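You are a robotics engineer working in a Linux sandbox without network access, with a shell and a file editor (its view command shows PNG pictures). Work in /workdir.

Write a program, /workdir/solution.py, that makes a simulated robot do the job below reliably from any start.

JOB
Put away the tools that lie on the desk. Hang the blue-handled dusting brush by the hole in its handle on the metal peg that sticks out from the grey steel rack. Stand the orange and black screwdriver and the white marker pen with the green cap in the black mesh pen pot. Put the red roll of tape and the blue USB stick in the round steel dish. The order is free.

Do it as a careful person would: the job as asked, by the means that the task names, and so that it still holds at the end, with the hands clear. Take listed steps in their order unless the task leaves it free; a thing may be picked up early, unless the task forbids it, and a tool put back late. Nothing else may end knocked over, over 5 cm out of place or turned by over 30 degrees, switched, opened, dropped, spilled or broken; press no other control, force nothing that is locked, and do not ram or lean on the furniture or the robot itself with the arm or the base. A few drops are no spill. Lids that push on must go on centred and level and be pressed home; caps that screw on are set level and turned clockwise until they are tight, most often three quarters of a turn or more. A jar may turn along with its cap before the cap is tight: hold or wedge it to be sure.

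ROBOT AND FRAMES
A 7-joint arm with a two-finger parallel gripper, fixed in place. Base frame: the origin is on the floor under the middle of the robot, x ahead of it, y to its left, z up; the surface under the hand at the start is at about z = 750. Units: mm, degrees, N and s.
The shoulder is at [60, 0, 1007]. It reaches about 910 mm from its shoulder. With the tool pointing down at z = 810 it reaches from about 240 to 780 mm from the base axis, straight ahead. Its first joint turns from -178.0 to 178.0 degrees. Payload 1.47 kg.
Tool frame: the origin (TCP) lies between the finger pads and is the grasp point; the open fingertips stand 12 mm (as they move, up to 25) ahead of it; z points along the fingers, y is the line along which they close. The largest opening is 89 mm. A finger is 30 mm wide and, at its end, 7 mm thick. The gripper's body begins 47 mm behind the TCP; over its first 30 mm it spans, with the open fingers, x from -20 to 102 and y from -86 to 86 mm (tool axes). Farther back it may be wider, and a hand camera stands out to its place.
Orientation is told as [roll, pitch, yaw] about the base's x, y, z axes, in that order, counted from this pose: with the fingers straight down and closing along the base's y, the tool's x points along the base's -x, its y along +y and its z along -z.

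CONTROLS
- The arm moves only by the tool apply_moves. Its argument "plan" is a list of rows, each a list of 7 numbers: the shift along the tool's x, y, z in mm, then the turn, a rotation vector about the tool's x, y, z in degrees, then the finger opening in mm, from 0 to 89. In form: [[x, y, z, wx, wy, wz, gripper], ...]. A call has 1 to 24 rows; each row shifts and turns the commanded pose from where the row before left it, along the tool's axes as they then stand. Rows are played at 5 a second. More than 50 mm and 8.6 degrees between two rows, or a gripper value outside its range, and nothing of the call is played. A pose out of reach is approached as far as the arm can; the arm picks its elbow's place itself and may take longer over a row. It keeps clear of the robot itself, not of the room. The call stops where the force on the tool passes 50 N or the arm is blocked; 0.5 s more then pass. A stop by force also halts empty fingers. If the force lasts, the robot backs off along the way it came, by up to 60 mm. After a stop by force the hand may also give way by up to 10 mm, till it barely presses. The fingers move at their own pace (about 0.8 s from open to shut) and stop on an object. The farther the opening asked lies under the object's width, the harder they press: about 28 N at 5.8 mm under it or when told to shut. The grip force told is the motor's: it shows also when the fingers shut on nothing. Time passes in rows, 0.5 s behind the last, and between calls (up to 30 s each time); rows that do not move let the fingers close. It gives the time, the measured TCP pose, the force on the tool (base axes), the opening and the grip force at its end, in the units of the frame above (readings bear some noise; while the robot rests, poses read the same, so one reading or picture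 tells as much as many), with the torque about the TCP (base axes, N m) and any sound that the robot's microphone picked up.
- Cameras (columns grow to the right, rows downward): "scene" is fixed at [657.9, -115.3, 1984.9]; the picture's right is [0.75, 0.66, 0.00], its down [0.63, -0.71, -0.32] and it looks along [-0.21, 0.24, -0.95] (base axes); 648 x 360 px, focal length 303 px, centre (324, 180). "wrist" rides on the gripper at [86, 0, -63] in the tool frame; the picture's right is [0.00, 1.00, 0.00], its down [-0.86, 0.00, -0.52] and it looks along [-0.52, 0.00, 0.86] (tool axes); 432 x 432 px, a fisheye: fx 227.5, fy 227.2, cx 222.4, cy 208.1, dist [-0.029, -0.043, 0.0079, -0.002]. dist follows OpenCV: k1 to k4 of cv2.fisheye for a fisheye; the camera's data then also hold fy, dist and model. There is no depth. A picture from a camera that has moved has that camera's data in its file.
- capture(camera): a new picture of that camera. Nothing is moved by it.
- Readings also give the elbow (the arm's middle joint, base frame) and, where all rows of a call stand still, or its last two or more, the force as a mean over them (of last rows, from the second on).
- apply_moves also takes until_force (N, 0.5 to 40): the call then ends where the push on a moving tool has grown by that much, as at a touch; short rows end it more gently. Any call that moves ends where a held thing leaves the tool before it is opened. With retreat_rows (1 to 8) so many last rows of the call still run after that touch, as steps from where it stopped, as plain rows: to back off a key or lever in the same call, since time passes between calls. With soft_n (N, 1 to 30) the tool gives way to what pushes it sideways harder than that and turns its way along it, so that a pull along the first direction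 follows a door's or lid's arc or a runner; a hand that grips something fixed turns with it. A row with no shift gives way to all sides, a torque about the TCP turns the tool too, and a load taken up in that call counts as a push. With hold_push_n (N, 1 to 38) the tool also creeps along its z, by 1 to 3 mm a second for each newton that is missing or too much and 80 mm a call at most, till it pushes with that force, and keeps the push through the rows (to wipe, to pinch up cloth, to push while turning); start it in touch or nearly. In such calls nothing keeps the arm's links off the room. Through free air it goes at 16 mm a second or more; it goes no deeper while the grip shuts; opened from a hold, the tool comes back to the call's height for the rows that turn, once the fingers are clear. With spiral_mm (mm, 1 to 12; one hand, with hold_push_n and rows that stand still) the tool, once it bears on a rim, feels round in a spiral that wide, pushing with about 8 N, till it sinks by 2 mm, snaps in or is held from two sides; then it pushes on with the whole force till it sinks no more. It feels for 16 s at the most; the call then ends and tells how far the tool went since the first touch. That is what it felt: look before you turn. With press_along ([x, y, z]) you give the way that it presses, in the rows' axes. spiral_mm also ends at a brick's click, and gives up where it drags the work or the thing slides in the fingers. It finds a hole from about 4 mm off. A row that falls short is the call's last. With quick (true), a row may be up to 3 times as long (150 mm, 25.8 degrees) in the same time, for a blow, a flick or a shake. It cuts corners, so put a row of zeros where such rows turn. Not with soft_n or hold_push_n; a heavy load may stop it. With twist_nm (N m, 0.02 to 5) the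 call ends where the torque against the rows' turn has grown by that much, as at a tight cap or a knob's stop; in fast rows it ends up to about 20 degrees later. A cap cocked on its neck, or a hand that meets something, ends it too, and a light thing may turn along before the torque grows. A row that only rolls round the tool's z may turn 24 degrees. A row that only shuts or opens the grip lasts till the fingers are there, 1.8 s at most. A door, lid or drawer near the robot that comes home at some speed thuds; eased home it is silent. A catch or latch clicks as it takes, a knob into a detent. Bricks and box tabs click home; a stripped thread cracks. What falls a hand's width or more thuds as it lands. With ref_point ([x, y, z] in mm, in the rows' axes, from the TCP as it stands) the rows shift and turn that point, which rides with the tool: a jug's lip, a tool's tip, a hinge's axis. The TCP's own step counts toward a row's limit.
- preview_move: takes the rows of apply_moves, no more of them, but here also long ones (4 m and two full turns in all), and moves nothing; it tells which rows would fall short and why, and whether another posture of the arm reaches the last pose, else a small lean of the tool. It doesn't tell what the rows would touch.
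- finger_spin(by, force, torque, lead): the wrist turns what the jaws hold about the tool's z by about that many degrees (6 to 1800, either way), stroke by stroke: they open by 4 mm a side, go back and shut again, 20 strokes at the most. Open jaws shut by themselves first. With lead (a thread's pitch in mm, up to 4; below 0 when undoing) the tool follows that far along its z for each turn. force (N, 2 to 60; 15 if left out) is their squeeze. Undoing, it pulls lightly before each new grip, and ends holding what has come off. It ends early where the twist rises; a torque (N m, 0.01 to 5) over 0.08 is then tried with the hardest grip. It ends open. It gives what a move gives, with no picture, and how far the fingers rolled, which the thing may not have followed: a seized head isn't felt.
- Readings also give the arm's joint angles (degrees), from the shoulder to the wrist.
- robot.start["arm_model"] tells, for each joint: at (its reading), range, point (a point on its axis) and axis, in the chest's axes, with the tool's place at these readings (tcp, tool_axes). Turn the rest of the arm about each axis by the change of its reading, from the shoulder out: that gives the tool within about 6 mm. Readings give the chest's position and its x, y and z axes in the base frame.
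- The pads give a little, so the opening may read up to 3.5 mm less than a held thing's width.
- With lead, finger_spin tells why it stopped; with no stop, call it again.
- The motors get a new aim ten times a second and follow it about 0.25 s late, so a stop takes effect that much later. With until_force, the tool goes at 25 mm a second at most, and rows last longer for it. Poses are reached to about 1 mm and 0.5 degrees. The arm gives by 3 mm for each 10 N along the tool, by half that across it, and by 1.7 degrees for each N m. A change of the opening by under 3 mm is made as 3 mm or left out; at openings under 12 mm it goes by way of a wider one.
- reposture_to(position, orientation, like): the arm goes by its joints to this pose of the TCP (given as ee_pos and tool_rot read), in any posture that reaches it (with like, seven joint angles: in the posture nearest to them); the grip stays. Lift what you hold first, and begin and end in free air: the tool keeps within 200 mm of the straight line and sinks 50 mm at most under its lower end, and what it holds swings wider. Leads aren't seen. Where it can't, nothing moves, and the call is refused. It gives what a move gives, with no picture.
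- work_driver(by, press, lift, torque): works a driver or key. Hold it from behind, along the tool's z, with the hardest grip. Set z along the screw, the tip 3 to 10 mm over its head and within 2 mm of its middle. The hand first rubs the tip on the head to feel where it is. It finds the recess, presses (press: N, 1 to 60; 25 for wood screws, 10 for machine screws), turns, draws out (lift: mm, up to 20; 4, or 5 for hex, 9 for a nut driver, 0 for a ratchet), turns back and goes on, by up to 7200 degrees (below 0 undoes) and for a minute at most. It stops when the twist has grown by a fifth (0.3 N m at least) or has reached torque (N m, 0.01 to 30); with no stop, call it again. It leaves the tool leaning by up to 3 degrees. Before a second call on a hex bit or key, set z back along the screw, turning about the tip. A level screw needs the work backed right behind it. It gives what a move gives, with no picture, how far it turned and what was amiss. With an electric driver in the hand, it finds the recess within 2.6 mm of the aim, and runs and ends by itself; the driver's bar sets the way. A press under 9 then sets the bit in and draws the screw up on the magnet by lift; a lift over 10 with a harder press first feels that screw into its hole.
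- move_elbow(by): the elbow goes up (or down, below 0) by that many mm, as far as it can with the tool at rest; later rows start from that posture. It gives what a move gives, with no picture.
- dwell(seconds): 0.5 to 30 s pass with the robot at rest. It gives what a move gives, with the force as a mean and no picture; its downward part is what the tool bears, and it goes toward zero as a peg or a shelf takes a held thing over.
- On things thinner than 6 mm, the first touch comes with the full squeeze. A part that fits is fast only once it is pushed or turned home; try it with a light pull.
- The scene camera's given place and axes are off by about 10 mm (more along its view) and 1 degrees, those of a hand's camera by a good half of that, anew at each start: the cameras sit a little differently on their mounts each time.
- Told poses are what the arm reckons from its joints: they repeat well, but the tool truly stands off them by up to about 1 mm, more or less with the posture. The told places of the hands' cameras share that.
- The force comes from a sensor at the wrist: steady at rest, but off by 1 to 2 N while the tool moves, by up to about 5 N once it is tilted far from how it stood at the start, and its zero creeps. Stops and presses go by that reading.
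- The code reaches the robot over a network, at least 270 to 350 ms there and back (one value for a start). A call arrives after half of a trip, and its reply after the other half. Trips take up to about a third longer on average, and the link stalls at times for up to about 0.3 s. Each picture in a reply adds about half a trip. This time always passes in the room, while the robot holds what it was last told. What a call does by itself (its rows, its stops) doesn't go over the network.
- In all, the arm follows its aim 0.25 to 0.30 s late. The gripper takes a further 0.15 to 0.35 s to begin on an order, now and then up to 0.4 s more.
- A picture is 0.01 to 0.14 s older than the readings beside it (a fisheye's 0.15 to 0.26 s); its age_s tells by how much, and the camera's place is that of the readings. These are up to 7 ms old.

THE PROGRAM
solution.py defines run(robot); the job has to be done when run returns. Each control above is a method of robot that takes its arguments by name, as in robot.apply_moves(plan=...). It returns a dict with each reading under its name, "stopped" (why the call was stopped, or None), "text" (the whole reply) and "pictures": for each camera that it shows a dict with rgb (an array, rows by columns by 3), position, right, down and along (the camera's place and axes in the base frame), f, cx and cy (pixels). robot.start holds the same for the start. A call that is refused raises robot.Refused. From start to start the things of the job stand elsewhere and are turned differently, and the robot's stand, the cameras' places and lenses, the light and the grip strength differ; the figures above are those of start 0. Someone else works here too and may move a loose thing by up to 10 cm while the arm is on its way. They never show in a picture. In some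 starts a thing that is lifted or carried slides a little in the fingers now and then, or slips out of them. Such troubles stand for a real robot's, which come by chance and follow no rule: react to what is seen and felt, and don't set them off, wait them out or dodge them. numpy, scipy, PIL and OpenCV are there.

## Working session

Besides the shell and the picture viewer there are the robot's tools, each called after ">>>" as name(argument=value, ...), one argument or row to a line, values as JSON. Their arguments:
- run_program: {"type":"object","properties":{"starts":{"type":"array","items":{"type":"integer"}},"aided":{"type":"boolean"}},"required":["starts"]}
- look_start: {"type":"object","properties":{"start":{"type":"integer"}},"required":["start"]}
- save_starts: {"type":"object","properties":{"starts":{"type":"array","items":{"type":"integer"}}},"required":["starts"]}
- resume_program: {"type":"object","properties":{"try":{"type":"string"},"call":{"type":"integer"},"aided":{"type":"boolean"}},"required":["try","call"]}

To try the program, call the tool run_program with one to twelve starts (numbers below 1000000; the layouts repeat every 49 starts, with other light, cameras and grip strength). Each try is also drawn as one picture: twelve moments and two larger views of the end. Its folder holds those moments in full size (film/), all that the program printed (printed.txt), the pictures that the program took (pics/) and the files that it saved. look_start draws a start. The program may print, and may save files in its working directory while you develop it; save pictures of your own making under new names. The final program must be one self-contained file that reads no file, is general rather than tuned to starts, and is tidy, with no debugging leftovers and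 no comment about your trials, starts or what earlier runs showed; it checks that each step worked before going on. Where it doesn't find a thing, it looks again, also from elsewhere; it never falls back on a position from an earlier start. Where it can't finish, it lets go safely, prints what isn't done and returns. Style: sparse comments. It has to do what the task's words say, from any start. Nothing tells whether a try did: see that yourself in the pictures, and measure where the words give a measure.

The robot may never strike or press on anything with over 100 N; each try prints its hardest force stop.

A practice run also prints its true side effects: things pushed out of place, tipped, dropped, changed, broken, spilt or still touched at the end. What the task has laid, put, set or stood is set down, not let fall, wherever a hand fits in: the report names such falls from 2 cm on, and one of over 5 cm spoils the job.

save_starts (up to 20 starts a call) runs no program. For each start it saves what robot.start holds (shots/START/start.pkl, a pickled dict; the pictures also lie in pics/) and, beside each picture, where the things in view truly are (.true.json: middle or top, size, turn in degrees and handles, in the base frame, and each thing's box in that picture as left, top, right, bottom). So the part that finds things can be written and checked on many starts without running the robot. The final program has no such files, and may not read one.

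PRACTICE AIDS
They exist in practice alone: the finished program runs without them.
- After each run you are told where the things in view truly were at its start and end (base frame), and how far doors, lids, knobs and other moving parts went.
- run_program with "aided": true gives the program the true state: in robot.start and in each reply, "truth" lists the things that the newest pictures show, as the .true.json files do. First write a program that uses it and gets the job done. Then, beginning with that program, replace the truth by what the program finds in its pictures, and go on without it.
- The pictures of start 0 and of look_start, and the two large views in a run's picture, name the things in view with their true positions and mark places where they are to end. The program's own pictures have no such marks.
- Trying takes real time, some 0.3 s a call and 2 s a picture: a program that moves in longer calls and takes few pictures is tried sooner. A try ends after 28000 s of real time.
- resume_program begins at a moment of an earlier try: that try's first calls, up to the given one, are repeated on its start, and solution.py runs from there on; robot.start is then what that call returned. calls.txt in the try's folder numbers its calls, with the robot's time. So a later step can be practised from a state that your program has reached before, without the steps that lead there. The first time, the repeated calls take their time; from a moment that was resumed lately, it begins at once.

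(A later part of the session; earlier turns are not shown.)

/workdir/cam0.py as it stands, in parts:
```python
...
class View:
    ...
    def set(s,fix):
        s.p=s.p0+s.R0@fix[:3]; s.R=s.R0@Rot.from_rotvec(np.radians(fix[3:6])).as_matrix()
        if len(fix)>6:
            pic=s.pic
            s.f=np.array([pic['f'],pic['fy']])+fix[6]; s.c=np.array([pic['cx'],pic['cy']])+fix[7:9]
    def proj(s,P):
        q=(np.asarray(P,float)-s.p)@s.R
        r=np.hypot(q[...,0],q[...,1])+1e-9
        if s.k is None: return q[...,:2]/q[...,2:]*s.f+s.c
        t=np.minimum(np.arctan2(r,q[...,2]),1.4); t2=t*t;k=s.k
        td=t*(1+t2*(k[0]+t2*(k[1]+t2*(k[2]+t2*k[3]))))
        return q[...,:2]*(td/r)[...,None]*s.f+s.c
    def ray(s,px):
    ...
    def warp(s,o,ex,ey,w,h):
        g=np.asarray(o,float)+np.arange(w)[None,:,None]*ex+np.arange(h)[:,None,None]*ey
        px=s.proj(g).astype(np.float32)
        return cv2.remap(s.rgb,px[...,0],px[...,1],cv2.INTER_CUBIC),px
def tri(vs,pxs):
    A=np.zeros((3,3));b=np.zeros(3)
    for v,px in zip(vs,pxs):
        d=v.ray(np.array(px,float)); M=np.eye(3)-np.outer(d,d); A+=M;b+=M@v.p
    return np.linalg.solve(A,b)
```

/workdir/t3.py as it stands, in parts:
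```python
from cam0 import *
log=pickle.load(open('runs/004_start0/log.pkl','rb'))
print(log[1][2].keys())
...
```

View /workdir/v/a.png

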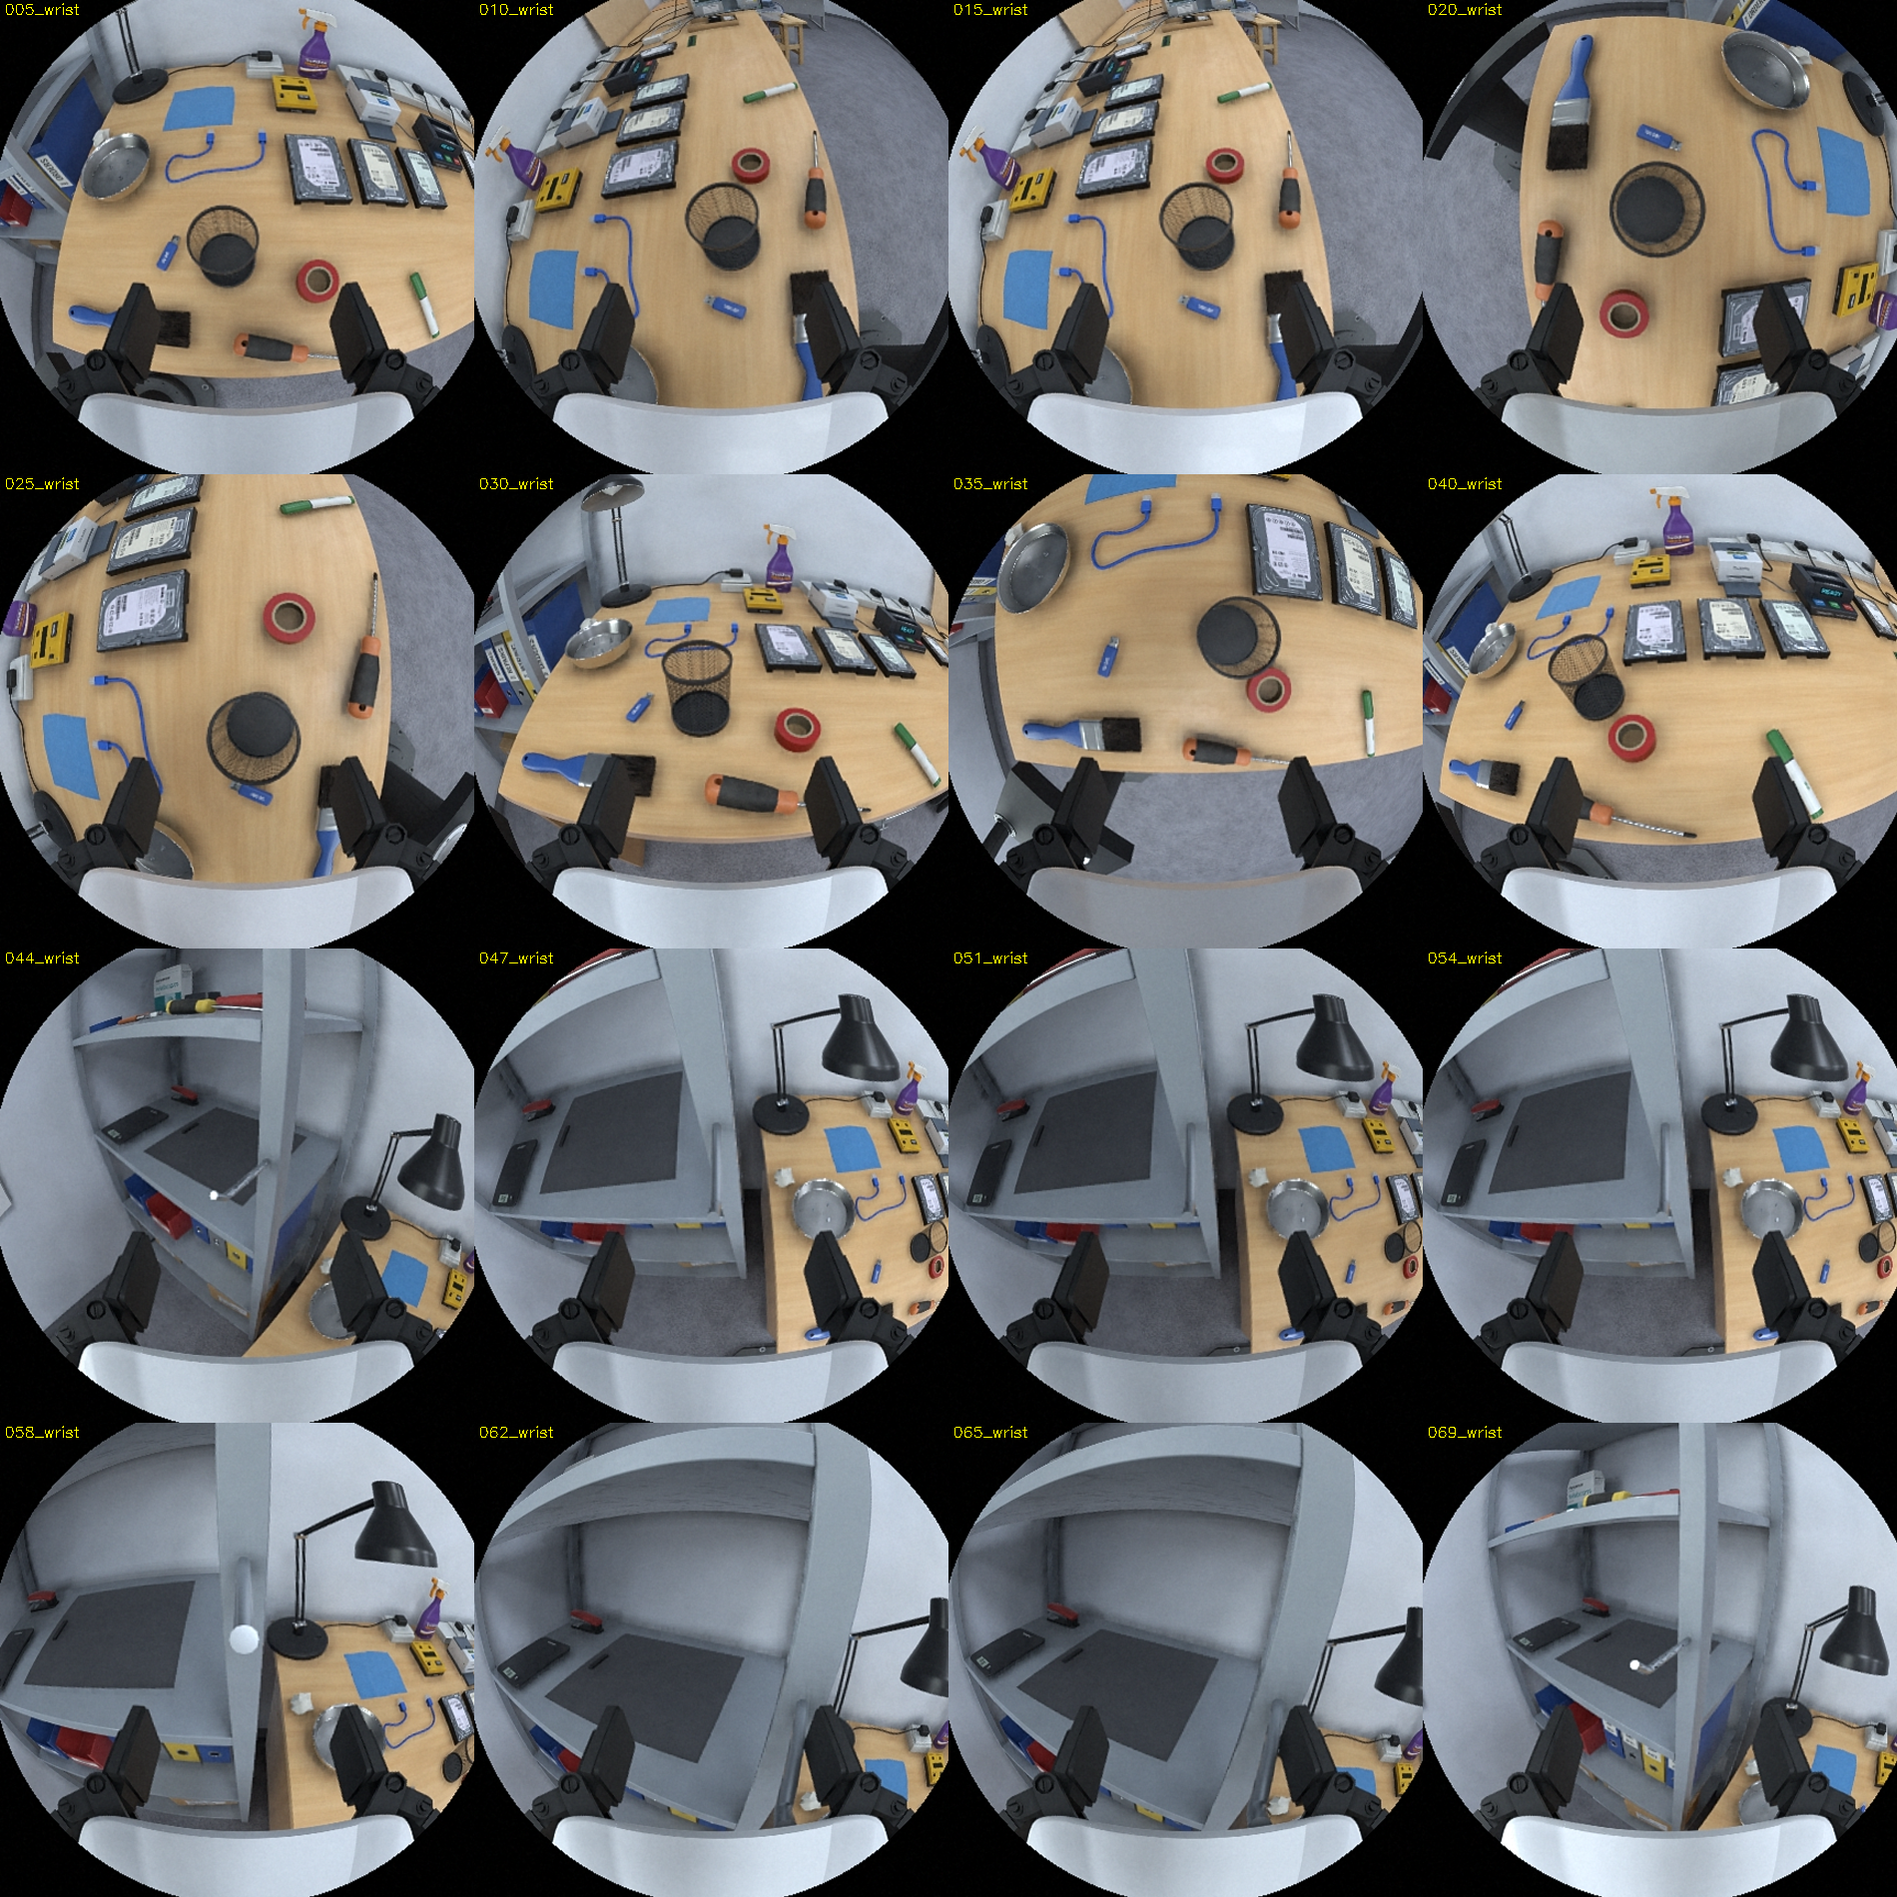

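View /workdir/v/b.png

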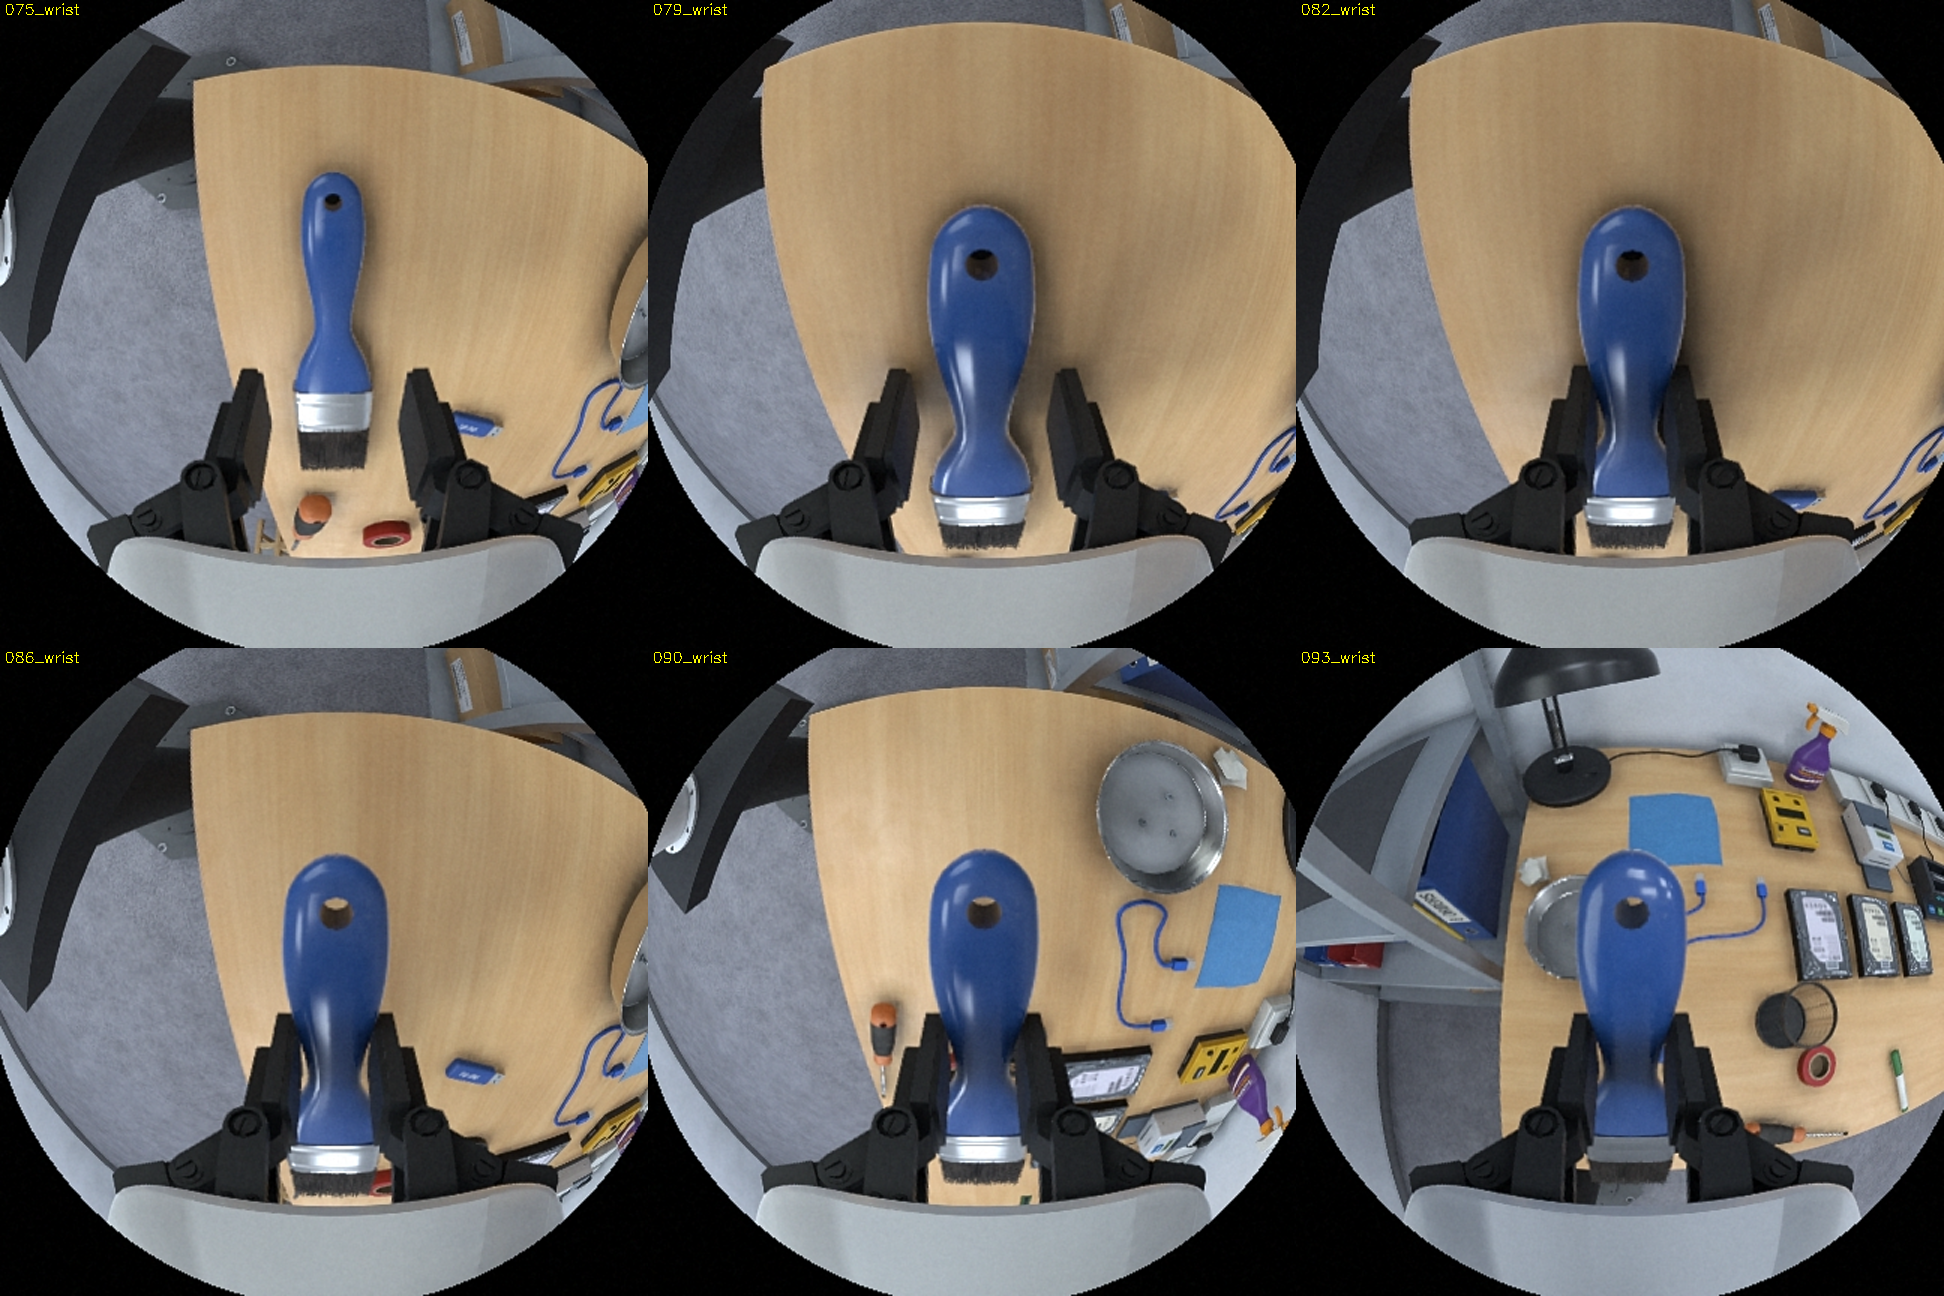

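View /workdir/runs/005_start0/film.png

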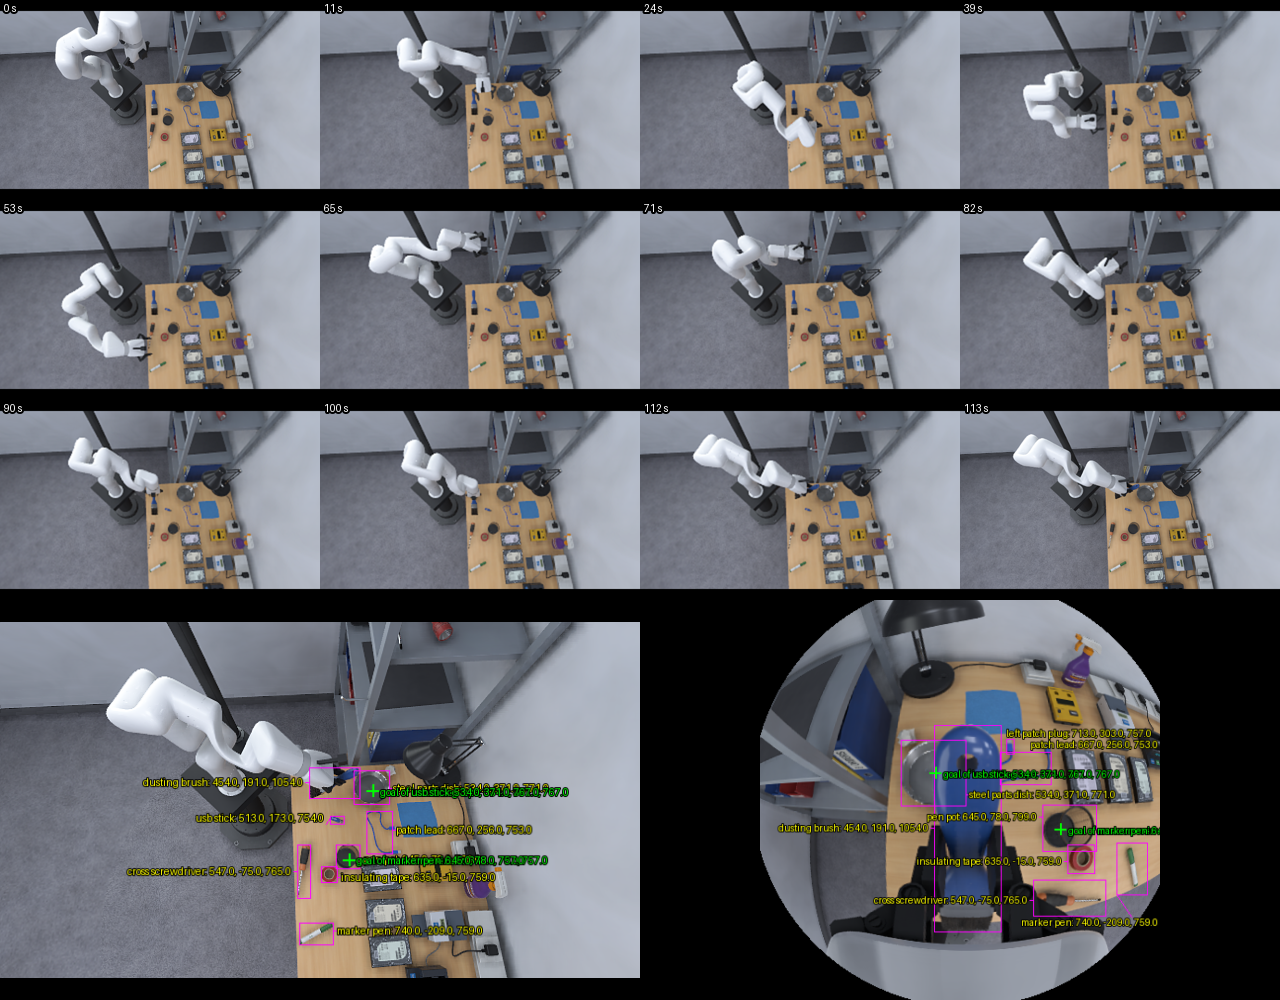

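```bash
cd /workdir; cat > t4.py <<'E'
from cam0 import *
import sys
log=pickle.load(open('runs/005_start0/log.pkl','rb'))
VV=[View(l[2]['pictures']['wrist']) for l in log if l[1]=='wrist']
V=[VV[i] for i in (0,1,3,4,5,6,7)]
def valid(px):
    x,y=px[...,0],px[...,1]
    return (np.hypot(x-222,y-208)<215)&(y<350)&(y>3)&(x<428)&~((y>245)&((x<155)|(x>290)))
sift=cv2.SIFT_create(contrastThreshold=0.01)
F=[]
for v in V:
    s=1.0;n=800
    o=np.array([300,500,750.])
    im,px=v.warp(o,np.array([s,0,0]),np.array([0,-s,0]),n,n)
    g=cv2.cvtColor(im,cv2.COLOR_RGB2GRAY)
    kp=sift.detect(g,valid(px).astype(np.uint8))
    seen={}
    for k in kp:
        k.angle=0; seen[k.pt]=k
    kp,de=sift.compute(g,list(seen.values()))
    P=np.array([o+[k.pt[0]*s,-k.pt[1]*s,0] for k in kp])
    F.append((P,de,v.proj(P),np.array([k.size*s for k in kp]))); print(len(P),n,s)
M=[]
for i in range(len(V)):
  for j in range(i):
    Pa,da,pa,sa=F[i];Pb,db,pb,sb=F[j]
    D=np.sqrt(np.maximum(0,(da**2).sum(1)[:,None]+(db**2).sum(1)[None]-2*da@db.T))
    D[np.linalg.norm(Pa[:,None,:2]-Pb[None,:,:2],axis=2)>45]=1e4
    b=D.argmin(1); two=np.partition(D,1,axis=1)[:,:2]
    ok=(two[:,0]<0.75*two[:,1])&(two[:,0]<250)&(D.argmin(0)[b]==np.arange(len(b)))&(np.abs(np.log(sa/sb[b]))<0.4)&(sa<20)
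    M.append((i,j,pa[ok],pb[b[ok]]))
print([len(m[2]) for m in M])
def res(fix,full=False):
    for v in V: v.set(fix)
    out=[];zs=[]
    for i,j,a,b in M:
        if not len(a): continue
        da,db=V[i].ray(a),V[j].ray(b); n=np.cross(da,db); nn=np.linalg.norm(n,axis=1); w=V[j].p-V[i].p
        ta=(np.cross(w,db)*n).sum(1)/nn**2; tb=(np.cross(w,da)*n).sum(1)/nn**2
        out.append((n@w)/nn/np.hypot(ta,tb)*227); zs.append(V[i].p[2]+ta*da[:,2])
    if full: return np.concatenate(out),np.concatenate(zs)
    return np.concatenate(out)
for nf in(6,9):
    x=np.zeros(nf)
    for fs in(3,1,0.4):
        r=least_squares(res,x,loss='cauchy',f_scale=fs); x=r.x
    e,z=res(x,True); print(x,np.median(abs(e)),(abs(e)<1).mean(),len(e)); print(np.histogram(z[abs(e)<0.6],np.arange(740,785,2))[0])
    k=0
    print([ (m[0],m[1],round(float(np.median(e[sum(len(q[2]) for q in M[:t]):][:len(m[2])])),2)) for t,m in enumerate(M) if len(m[2])>20])
E
python3 t4.py
```

```text
1834 800 1.0
1980 800 1.0
1799 800 1.0
2891 800 1.0
1623 800 1.0
2437 800 1.0
1918 800 1.0
[184, 131, 72, 282, 170, 220, 153, 96, 39, 90, 162, 96, 171, 296, 76, 177, 89, 40, 133, 122, 102]
[-0.14 -1.13 -8.1   0.07  0.1   0.04] 0.2639419311928763 0.8562564632885212 2901
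[  5   8  12  16  20  52  76  81  84  65  65  69  44  43  86 158 257 359 243  50  40  34]
[(1, 0, -0.04), (2, 0, -0.09), (2, 1, 0.08), (3, 0, -0.06), (3, 1, -0.03), (3, 2, -0.02), (4, 0, 0.02), (4, 1, 0.26), (4, 2, -0.13), (4, 3, -0.04), (5, 0, -0.11), (5, 1, 0.03), (5, 2, 0.18), (5, 3, 0.01), (5, 4, 0.03), (6, 0, 0.2), (6, 1, 0.24), (6, 2, -0.15), (6, 3, 0.19), (6, 4, 0.08), (6, 5, -0.0)]
[-0.17 -1.22 -5.61 -0.11  0.25  0.09 -0.84  0.51  0.6 ] 0.2517814451145536 0.8569458807307825 2901
[  5  10  11  18  22  49  71  86  70  80  60  63  49  51  83 170 253 378 224  53  38  31]
[(1, 0, -0.06), (2, 0, -0.07), (2, 1, 0.03), (3, 0, -0.08), (3, 1, -0.02), (3, 2, -0.01), (4, 0, 0.04), (4, 1, 0.26), (4, 2, -0.1), (4, 3, -0.0), (5, 0, -0.09), (5, 1, -0.0), (5, 2, 0.16), (5, 3, 0.02), (5, 4, 0.07), (6, 0, 0.17), (6, 1, 0.22), (6, 2, -0.1), (6, 3, 0.12), (6, 4, 0.05), (6, 5, -0.03)]
```

```bash
cd /workdir; cat > t5.py <<'E'
from cam0 import *
log=pickle.load(open('runs/005_start0/log.pkl','rb'))
fix=np.array([-0.14,-1.13,-8.1,0.07,0.1,0.04])
VV=[View(l[2]['pictures']['wrist'],fix) for l in log if l[1]=='wrist']
u=np.array([1,-1,0])/2**.5;v=np.array([1,1,0])/2**.5
O=np.array([534,371,750.])-120*u+200*v
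ims=[]
for i in(0,3,4,6):
    im,px=VV[i].warp(O,u,-v,800,520)
    g=np.log(im.astype(np.float32).mean(2)+5); h=cv2.GaussianBlur(g,(0,0),1.0)-cv2.GaussianBlur(g,(0,0),6)
    ims.append(np.hstack([im[...,::-1],cv2.cvtColor(np.clip(128+h*3000,0,255).astype(np.uint8),cv2.COLOR_GRAY2BGR)]))
cv2.imwrite('v/a.png',np.vstack(ims))
# brush
b=np.array([382,142,758.])
ims=[]
for i in(16,17):
    im,px=VV[i].warp(b-120*u+35*v,u/7,-v/7,1680,490)
    for x in range(0,1680,70): cv2.line(im,(x,0),(x,12),(0,0,0)); cv2.putText(im,str(x//7-120),(x,26),0,.4,(0,0,0))
    ims.append(im[...,::-1])
log=pickle.load(open('runs/004_start0/log.pkl','rb'))
V2=[View(l[2]['pictures']['wrist'],fix) for l in log if l[1]=='wrist']
im,px=V2[3].warp(b-120*u+35*v,u/7,-v/7,1680,490); ims.append(im[...,::-1])
cv2.imwrite('v/b.png',np.vstack(ims))
E
python3 t5.py
```

```text
(no output)
```

View /workdir/v/a.png

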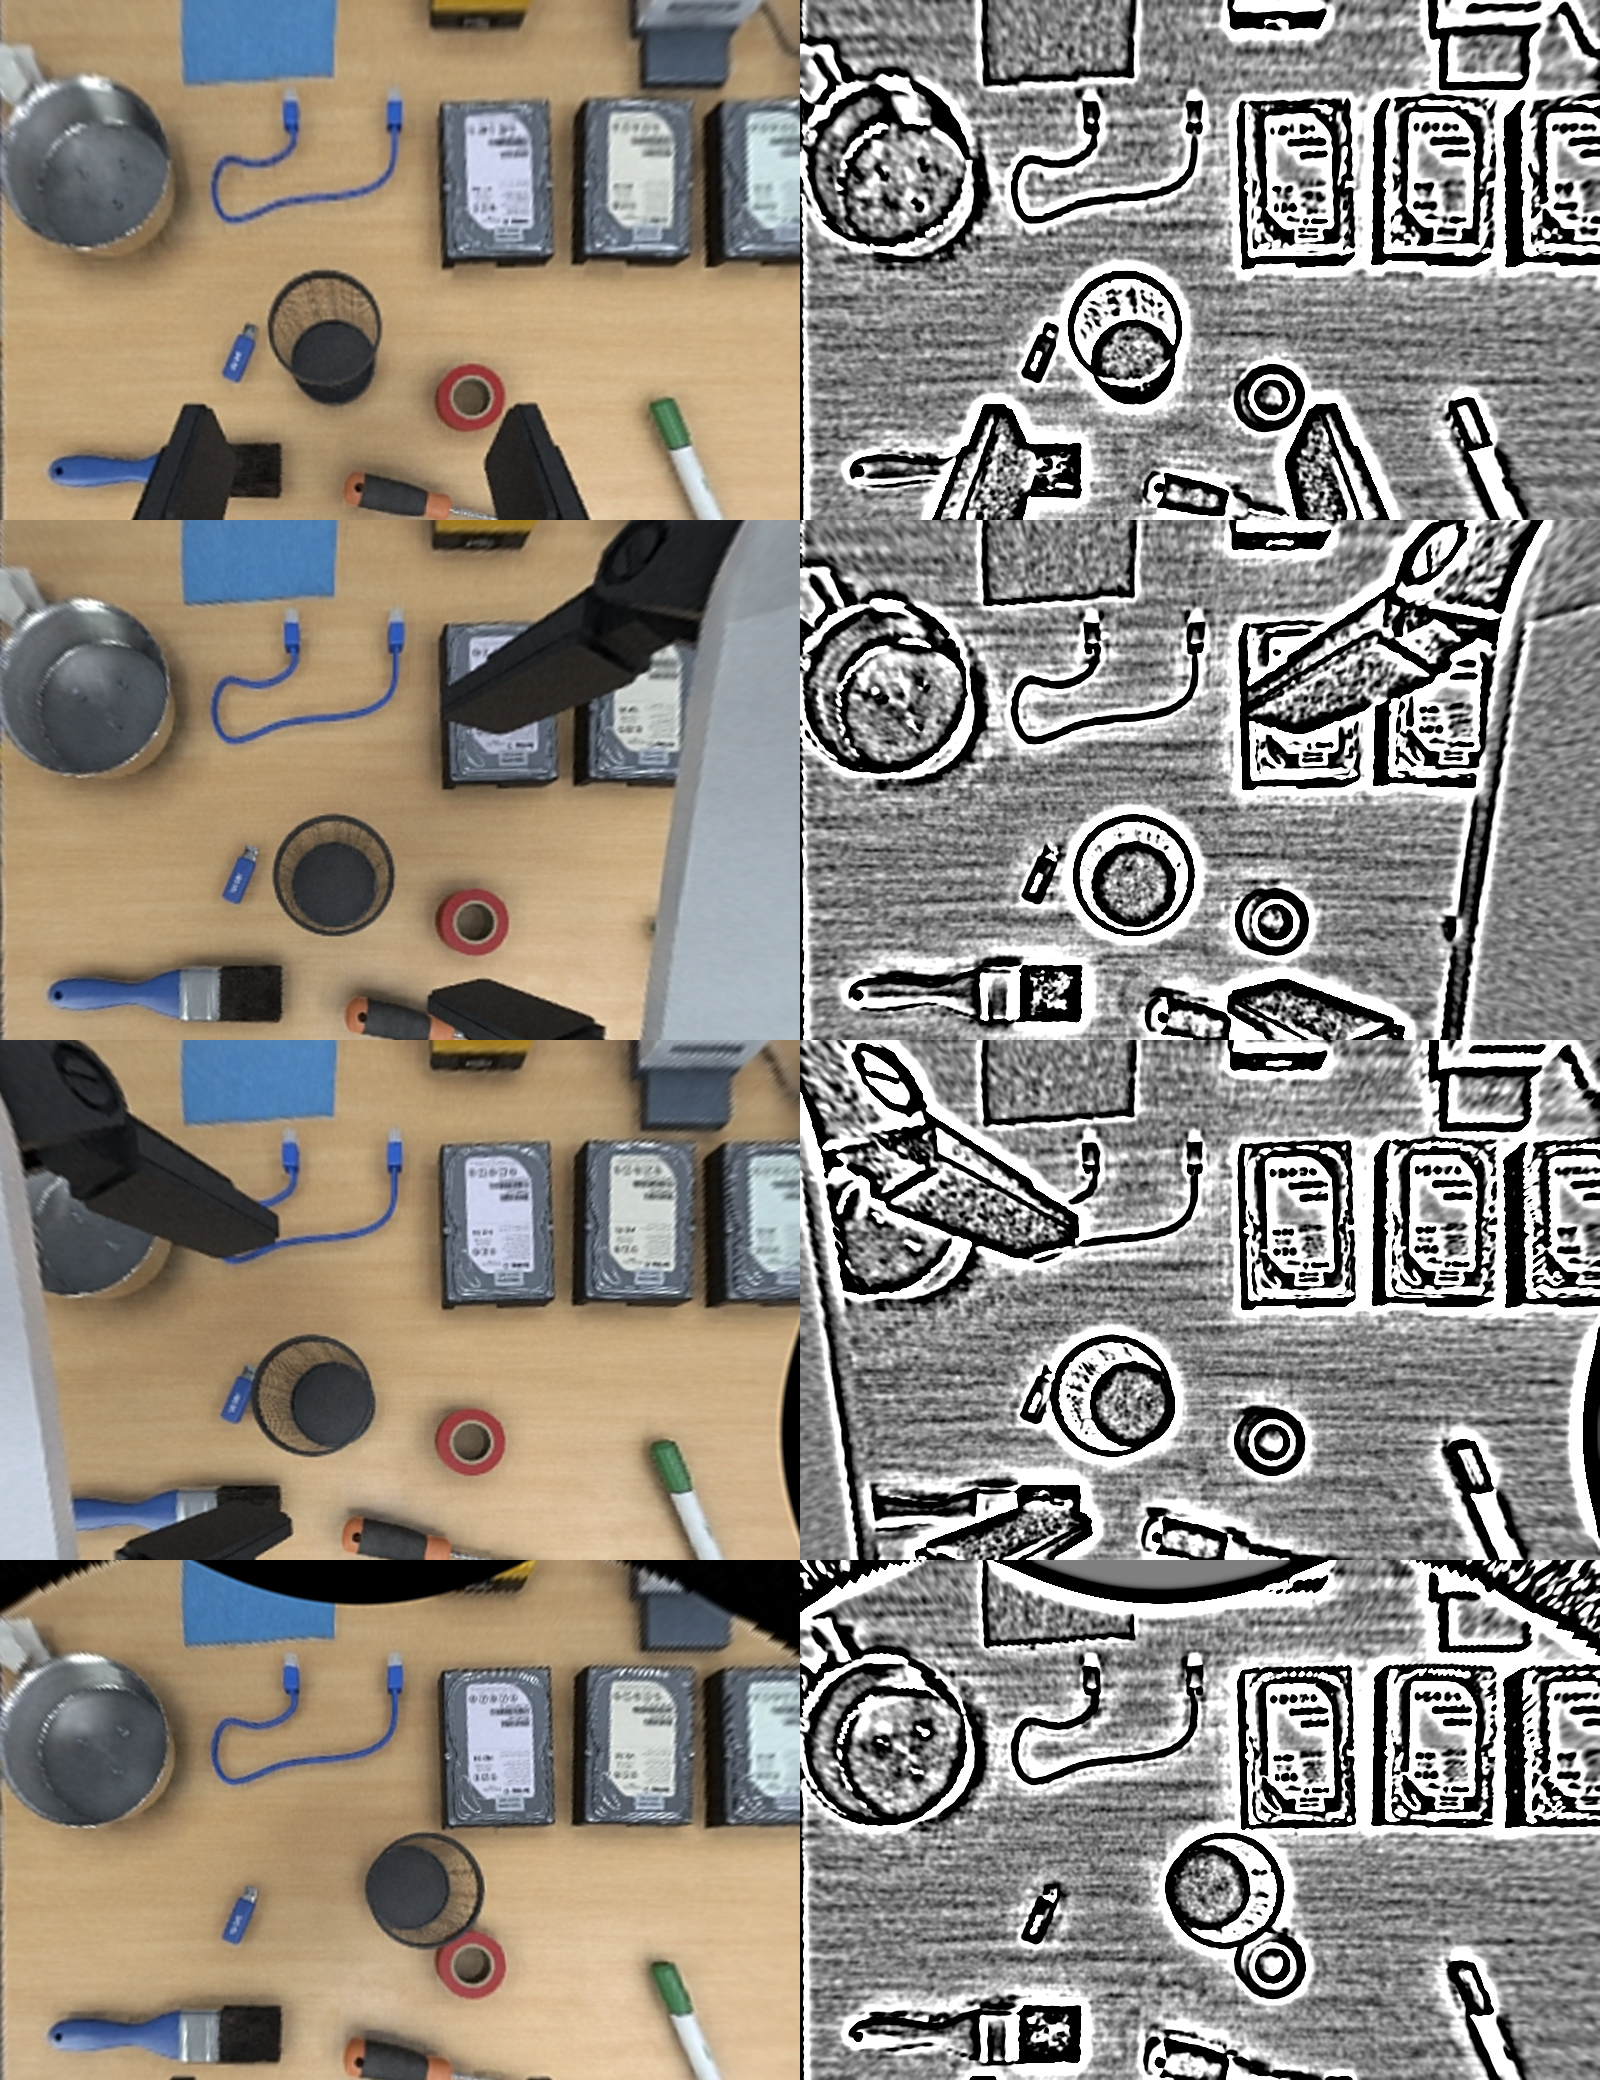

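View /workdir/v/b.png

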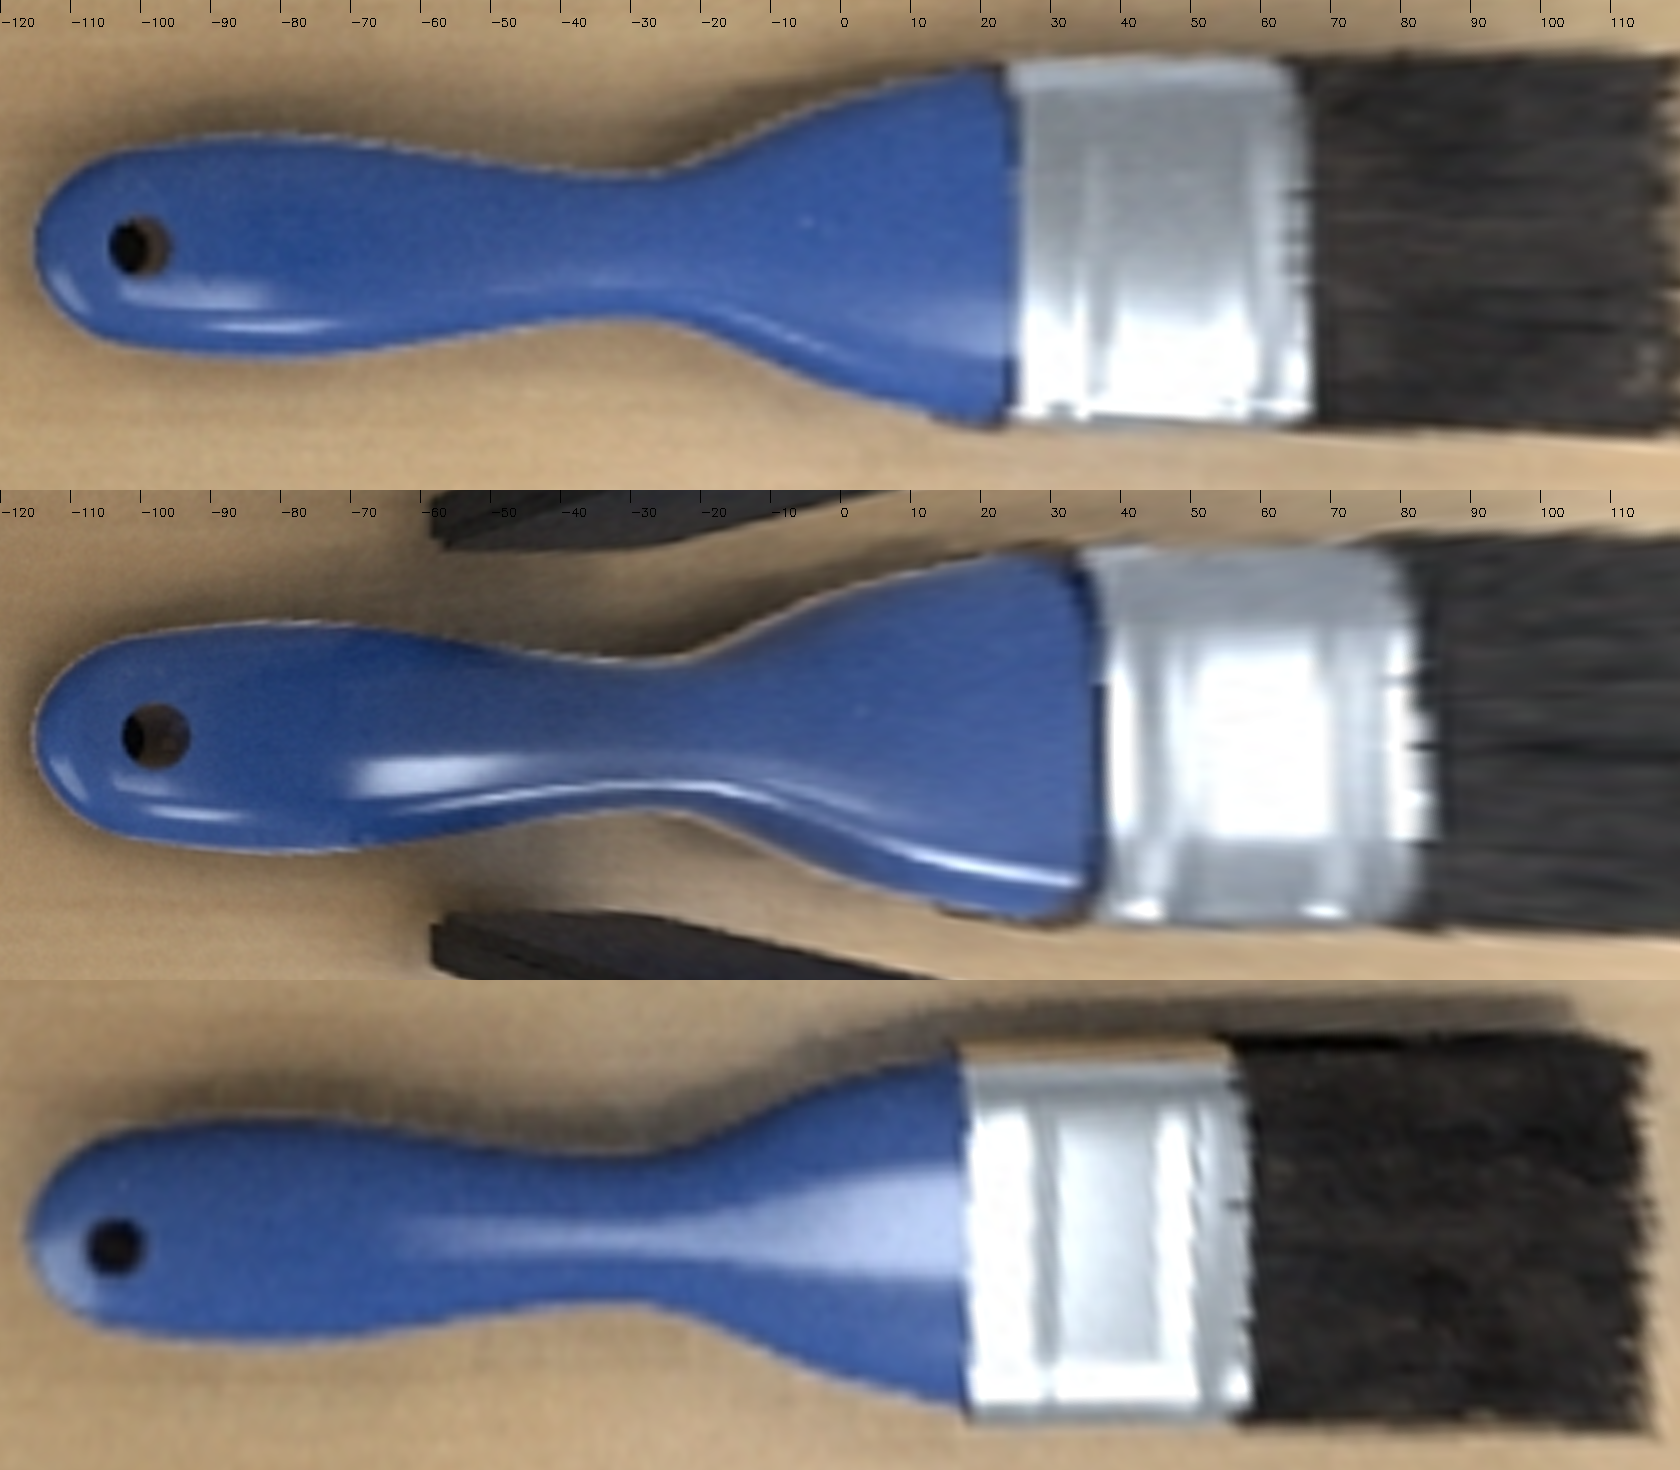

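```bash
cd /workdir; cat > t6.py <<'E'
from cam0 import *
fix=np.array([-0.14,-1.13,-8.1,0.07,0.1,0.04])
log=pickle.load(open('runs/005_start0/log.pkl','rb'))
VV=[View(l[2]['pictures']['wrist'],fix) for l in log if l[1]=='wrist']
log=pickle.load(open('runs/004_start0/log.pkl','rb'))
V2=[View(l[2]['pictures']['wrist'],fix) for l in log if l[1]=='wrist']
u=np.array([1,-1,0])/2**.5;v=np.array([1,1,0])/2**.5;Z=np.array([0,0,1.])
peg=np.array([332,446,1124.])
ims=[]
for w in (VV[8],VV[15],V2[10],V2[11],V2[13]):
    im,px=w.warp(peg-60*v+20*Z,v/8,-Z/8,960,400)
    im=im.copy()
    for x in range(0,960,80): cv2.line(im,(x,0),(x,12),(255,0,0)); cv2.putText(im,str(x//8-60),(x,26),0,.4,(255,0,0))
    for y in range(0,400,40): cv2.line(im,(0,y),(12,y),(255,0,0)); cv2.putText(im,str(20-y//8),(14,y+4),0,.4,(255,0,0))
    ims.append(im[...,::-1]); print((w.p-peg)@np.c_[u,v,Z])
w=VV[12];print((w.p-peg)@np.c_[u,v,Z])
im=cv2.resize(w.rgb[110:210+10,100:364],None,fx=960/264,fy=400/110,interpolation=cv2.INTER_CUBIC); ims.append(im[...,::-1])
cv2.imwrite('v/a.png',np.vstack([np.hstack(ims[i:i+2]) for i in(0,2,4)]))
def blob(w,P):
    c=w.proj(P).round().astype(int); r=25
    g=w.rgb[c[1]-r:c[1]+r,c[0]-r:c[0]+r].astype(float).mean(2); m=(g>(g.max()+np.median(g))/2+8).astype(np.uint8)
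    n,l,st,ce=cv2.connectedComponentsWithStats(m); i=1+st[1:,4].argmax(); return ce[i]+c-r,st[i]
ws=[VV[8],VV[12],VV[15],V2[9],V2[10]]
B=[blob(w,peg-40*v) for w in ws]; print(B)
P=tri(ws[:3],[b[0] for b in B[:3]]); print((P-peg)@np.c_[u,v,Z],[w.proj(P)-b[0] for w,b in zip(ws,B)],[np.linalg.norm(w.p-P)*b[1][2]/227.5 for w,b in zip(ws,B)])
E
python3 t6.py
```

```text
[ 123.2  -154.92  178.12]
[ 123.59 -175.28  126.12]
[  63.85 -182.94  154.74]
[ 111.63 -153.06   67.88]
[  49.91 -166.5    12.14]
[   0.49 -100.4    57.75]
[(array([194.1 , 224.56]), array([17, 17,  7,  8, 41], dtype=int32)), (array([223.74, 195.28]), array([ 14,   0,  26,  23, 394], dtype=int32)), (array([192.47, 220.03]), array([16, 14,  8,  9, 58], dtype=int32)), (array([-54.5, 231. ]), array([0, 0, 2, 1, 2], dtype=int32)), (array([198.37, 138.91]), array([19, 16,  8,  7, 46], dtype=int32))]
[  0.93 -47.29  13.36] [array([-0.08,  0.32]), array([-0.38,  0.85]), array([ 0.28, -0.56]), array([26.22, 35.14]), array([-0.32,  0.93])] [np.float64(7.128891650675927), np.float64(7.910975763600787), np.float64(7.388148954651969), np.float64(2.979343889999742), np.float64(7.236446222844575)]
```

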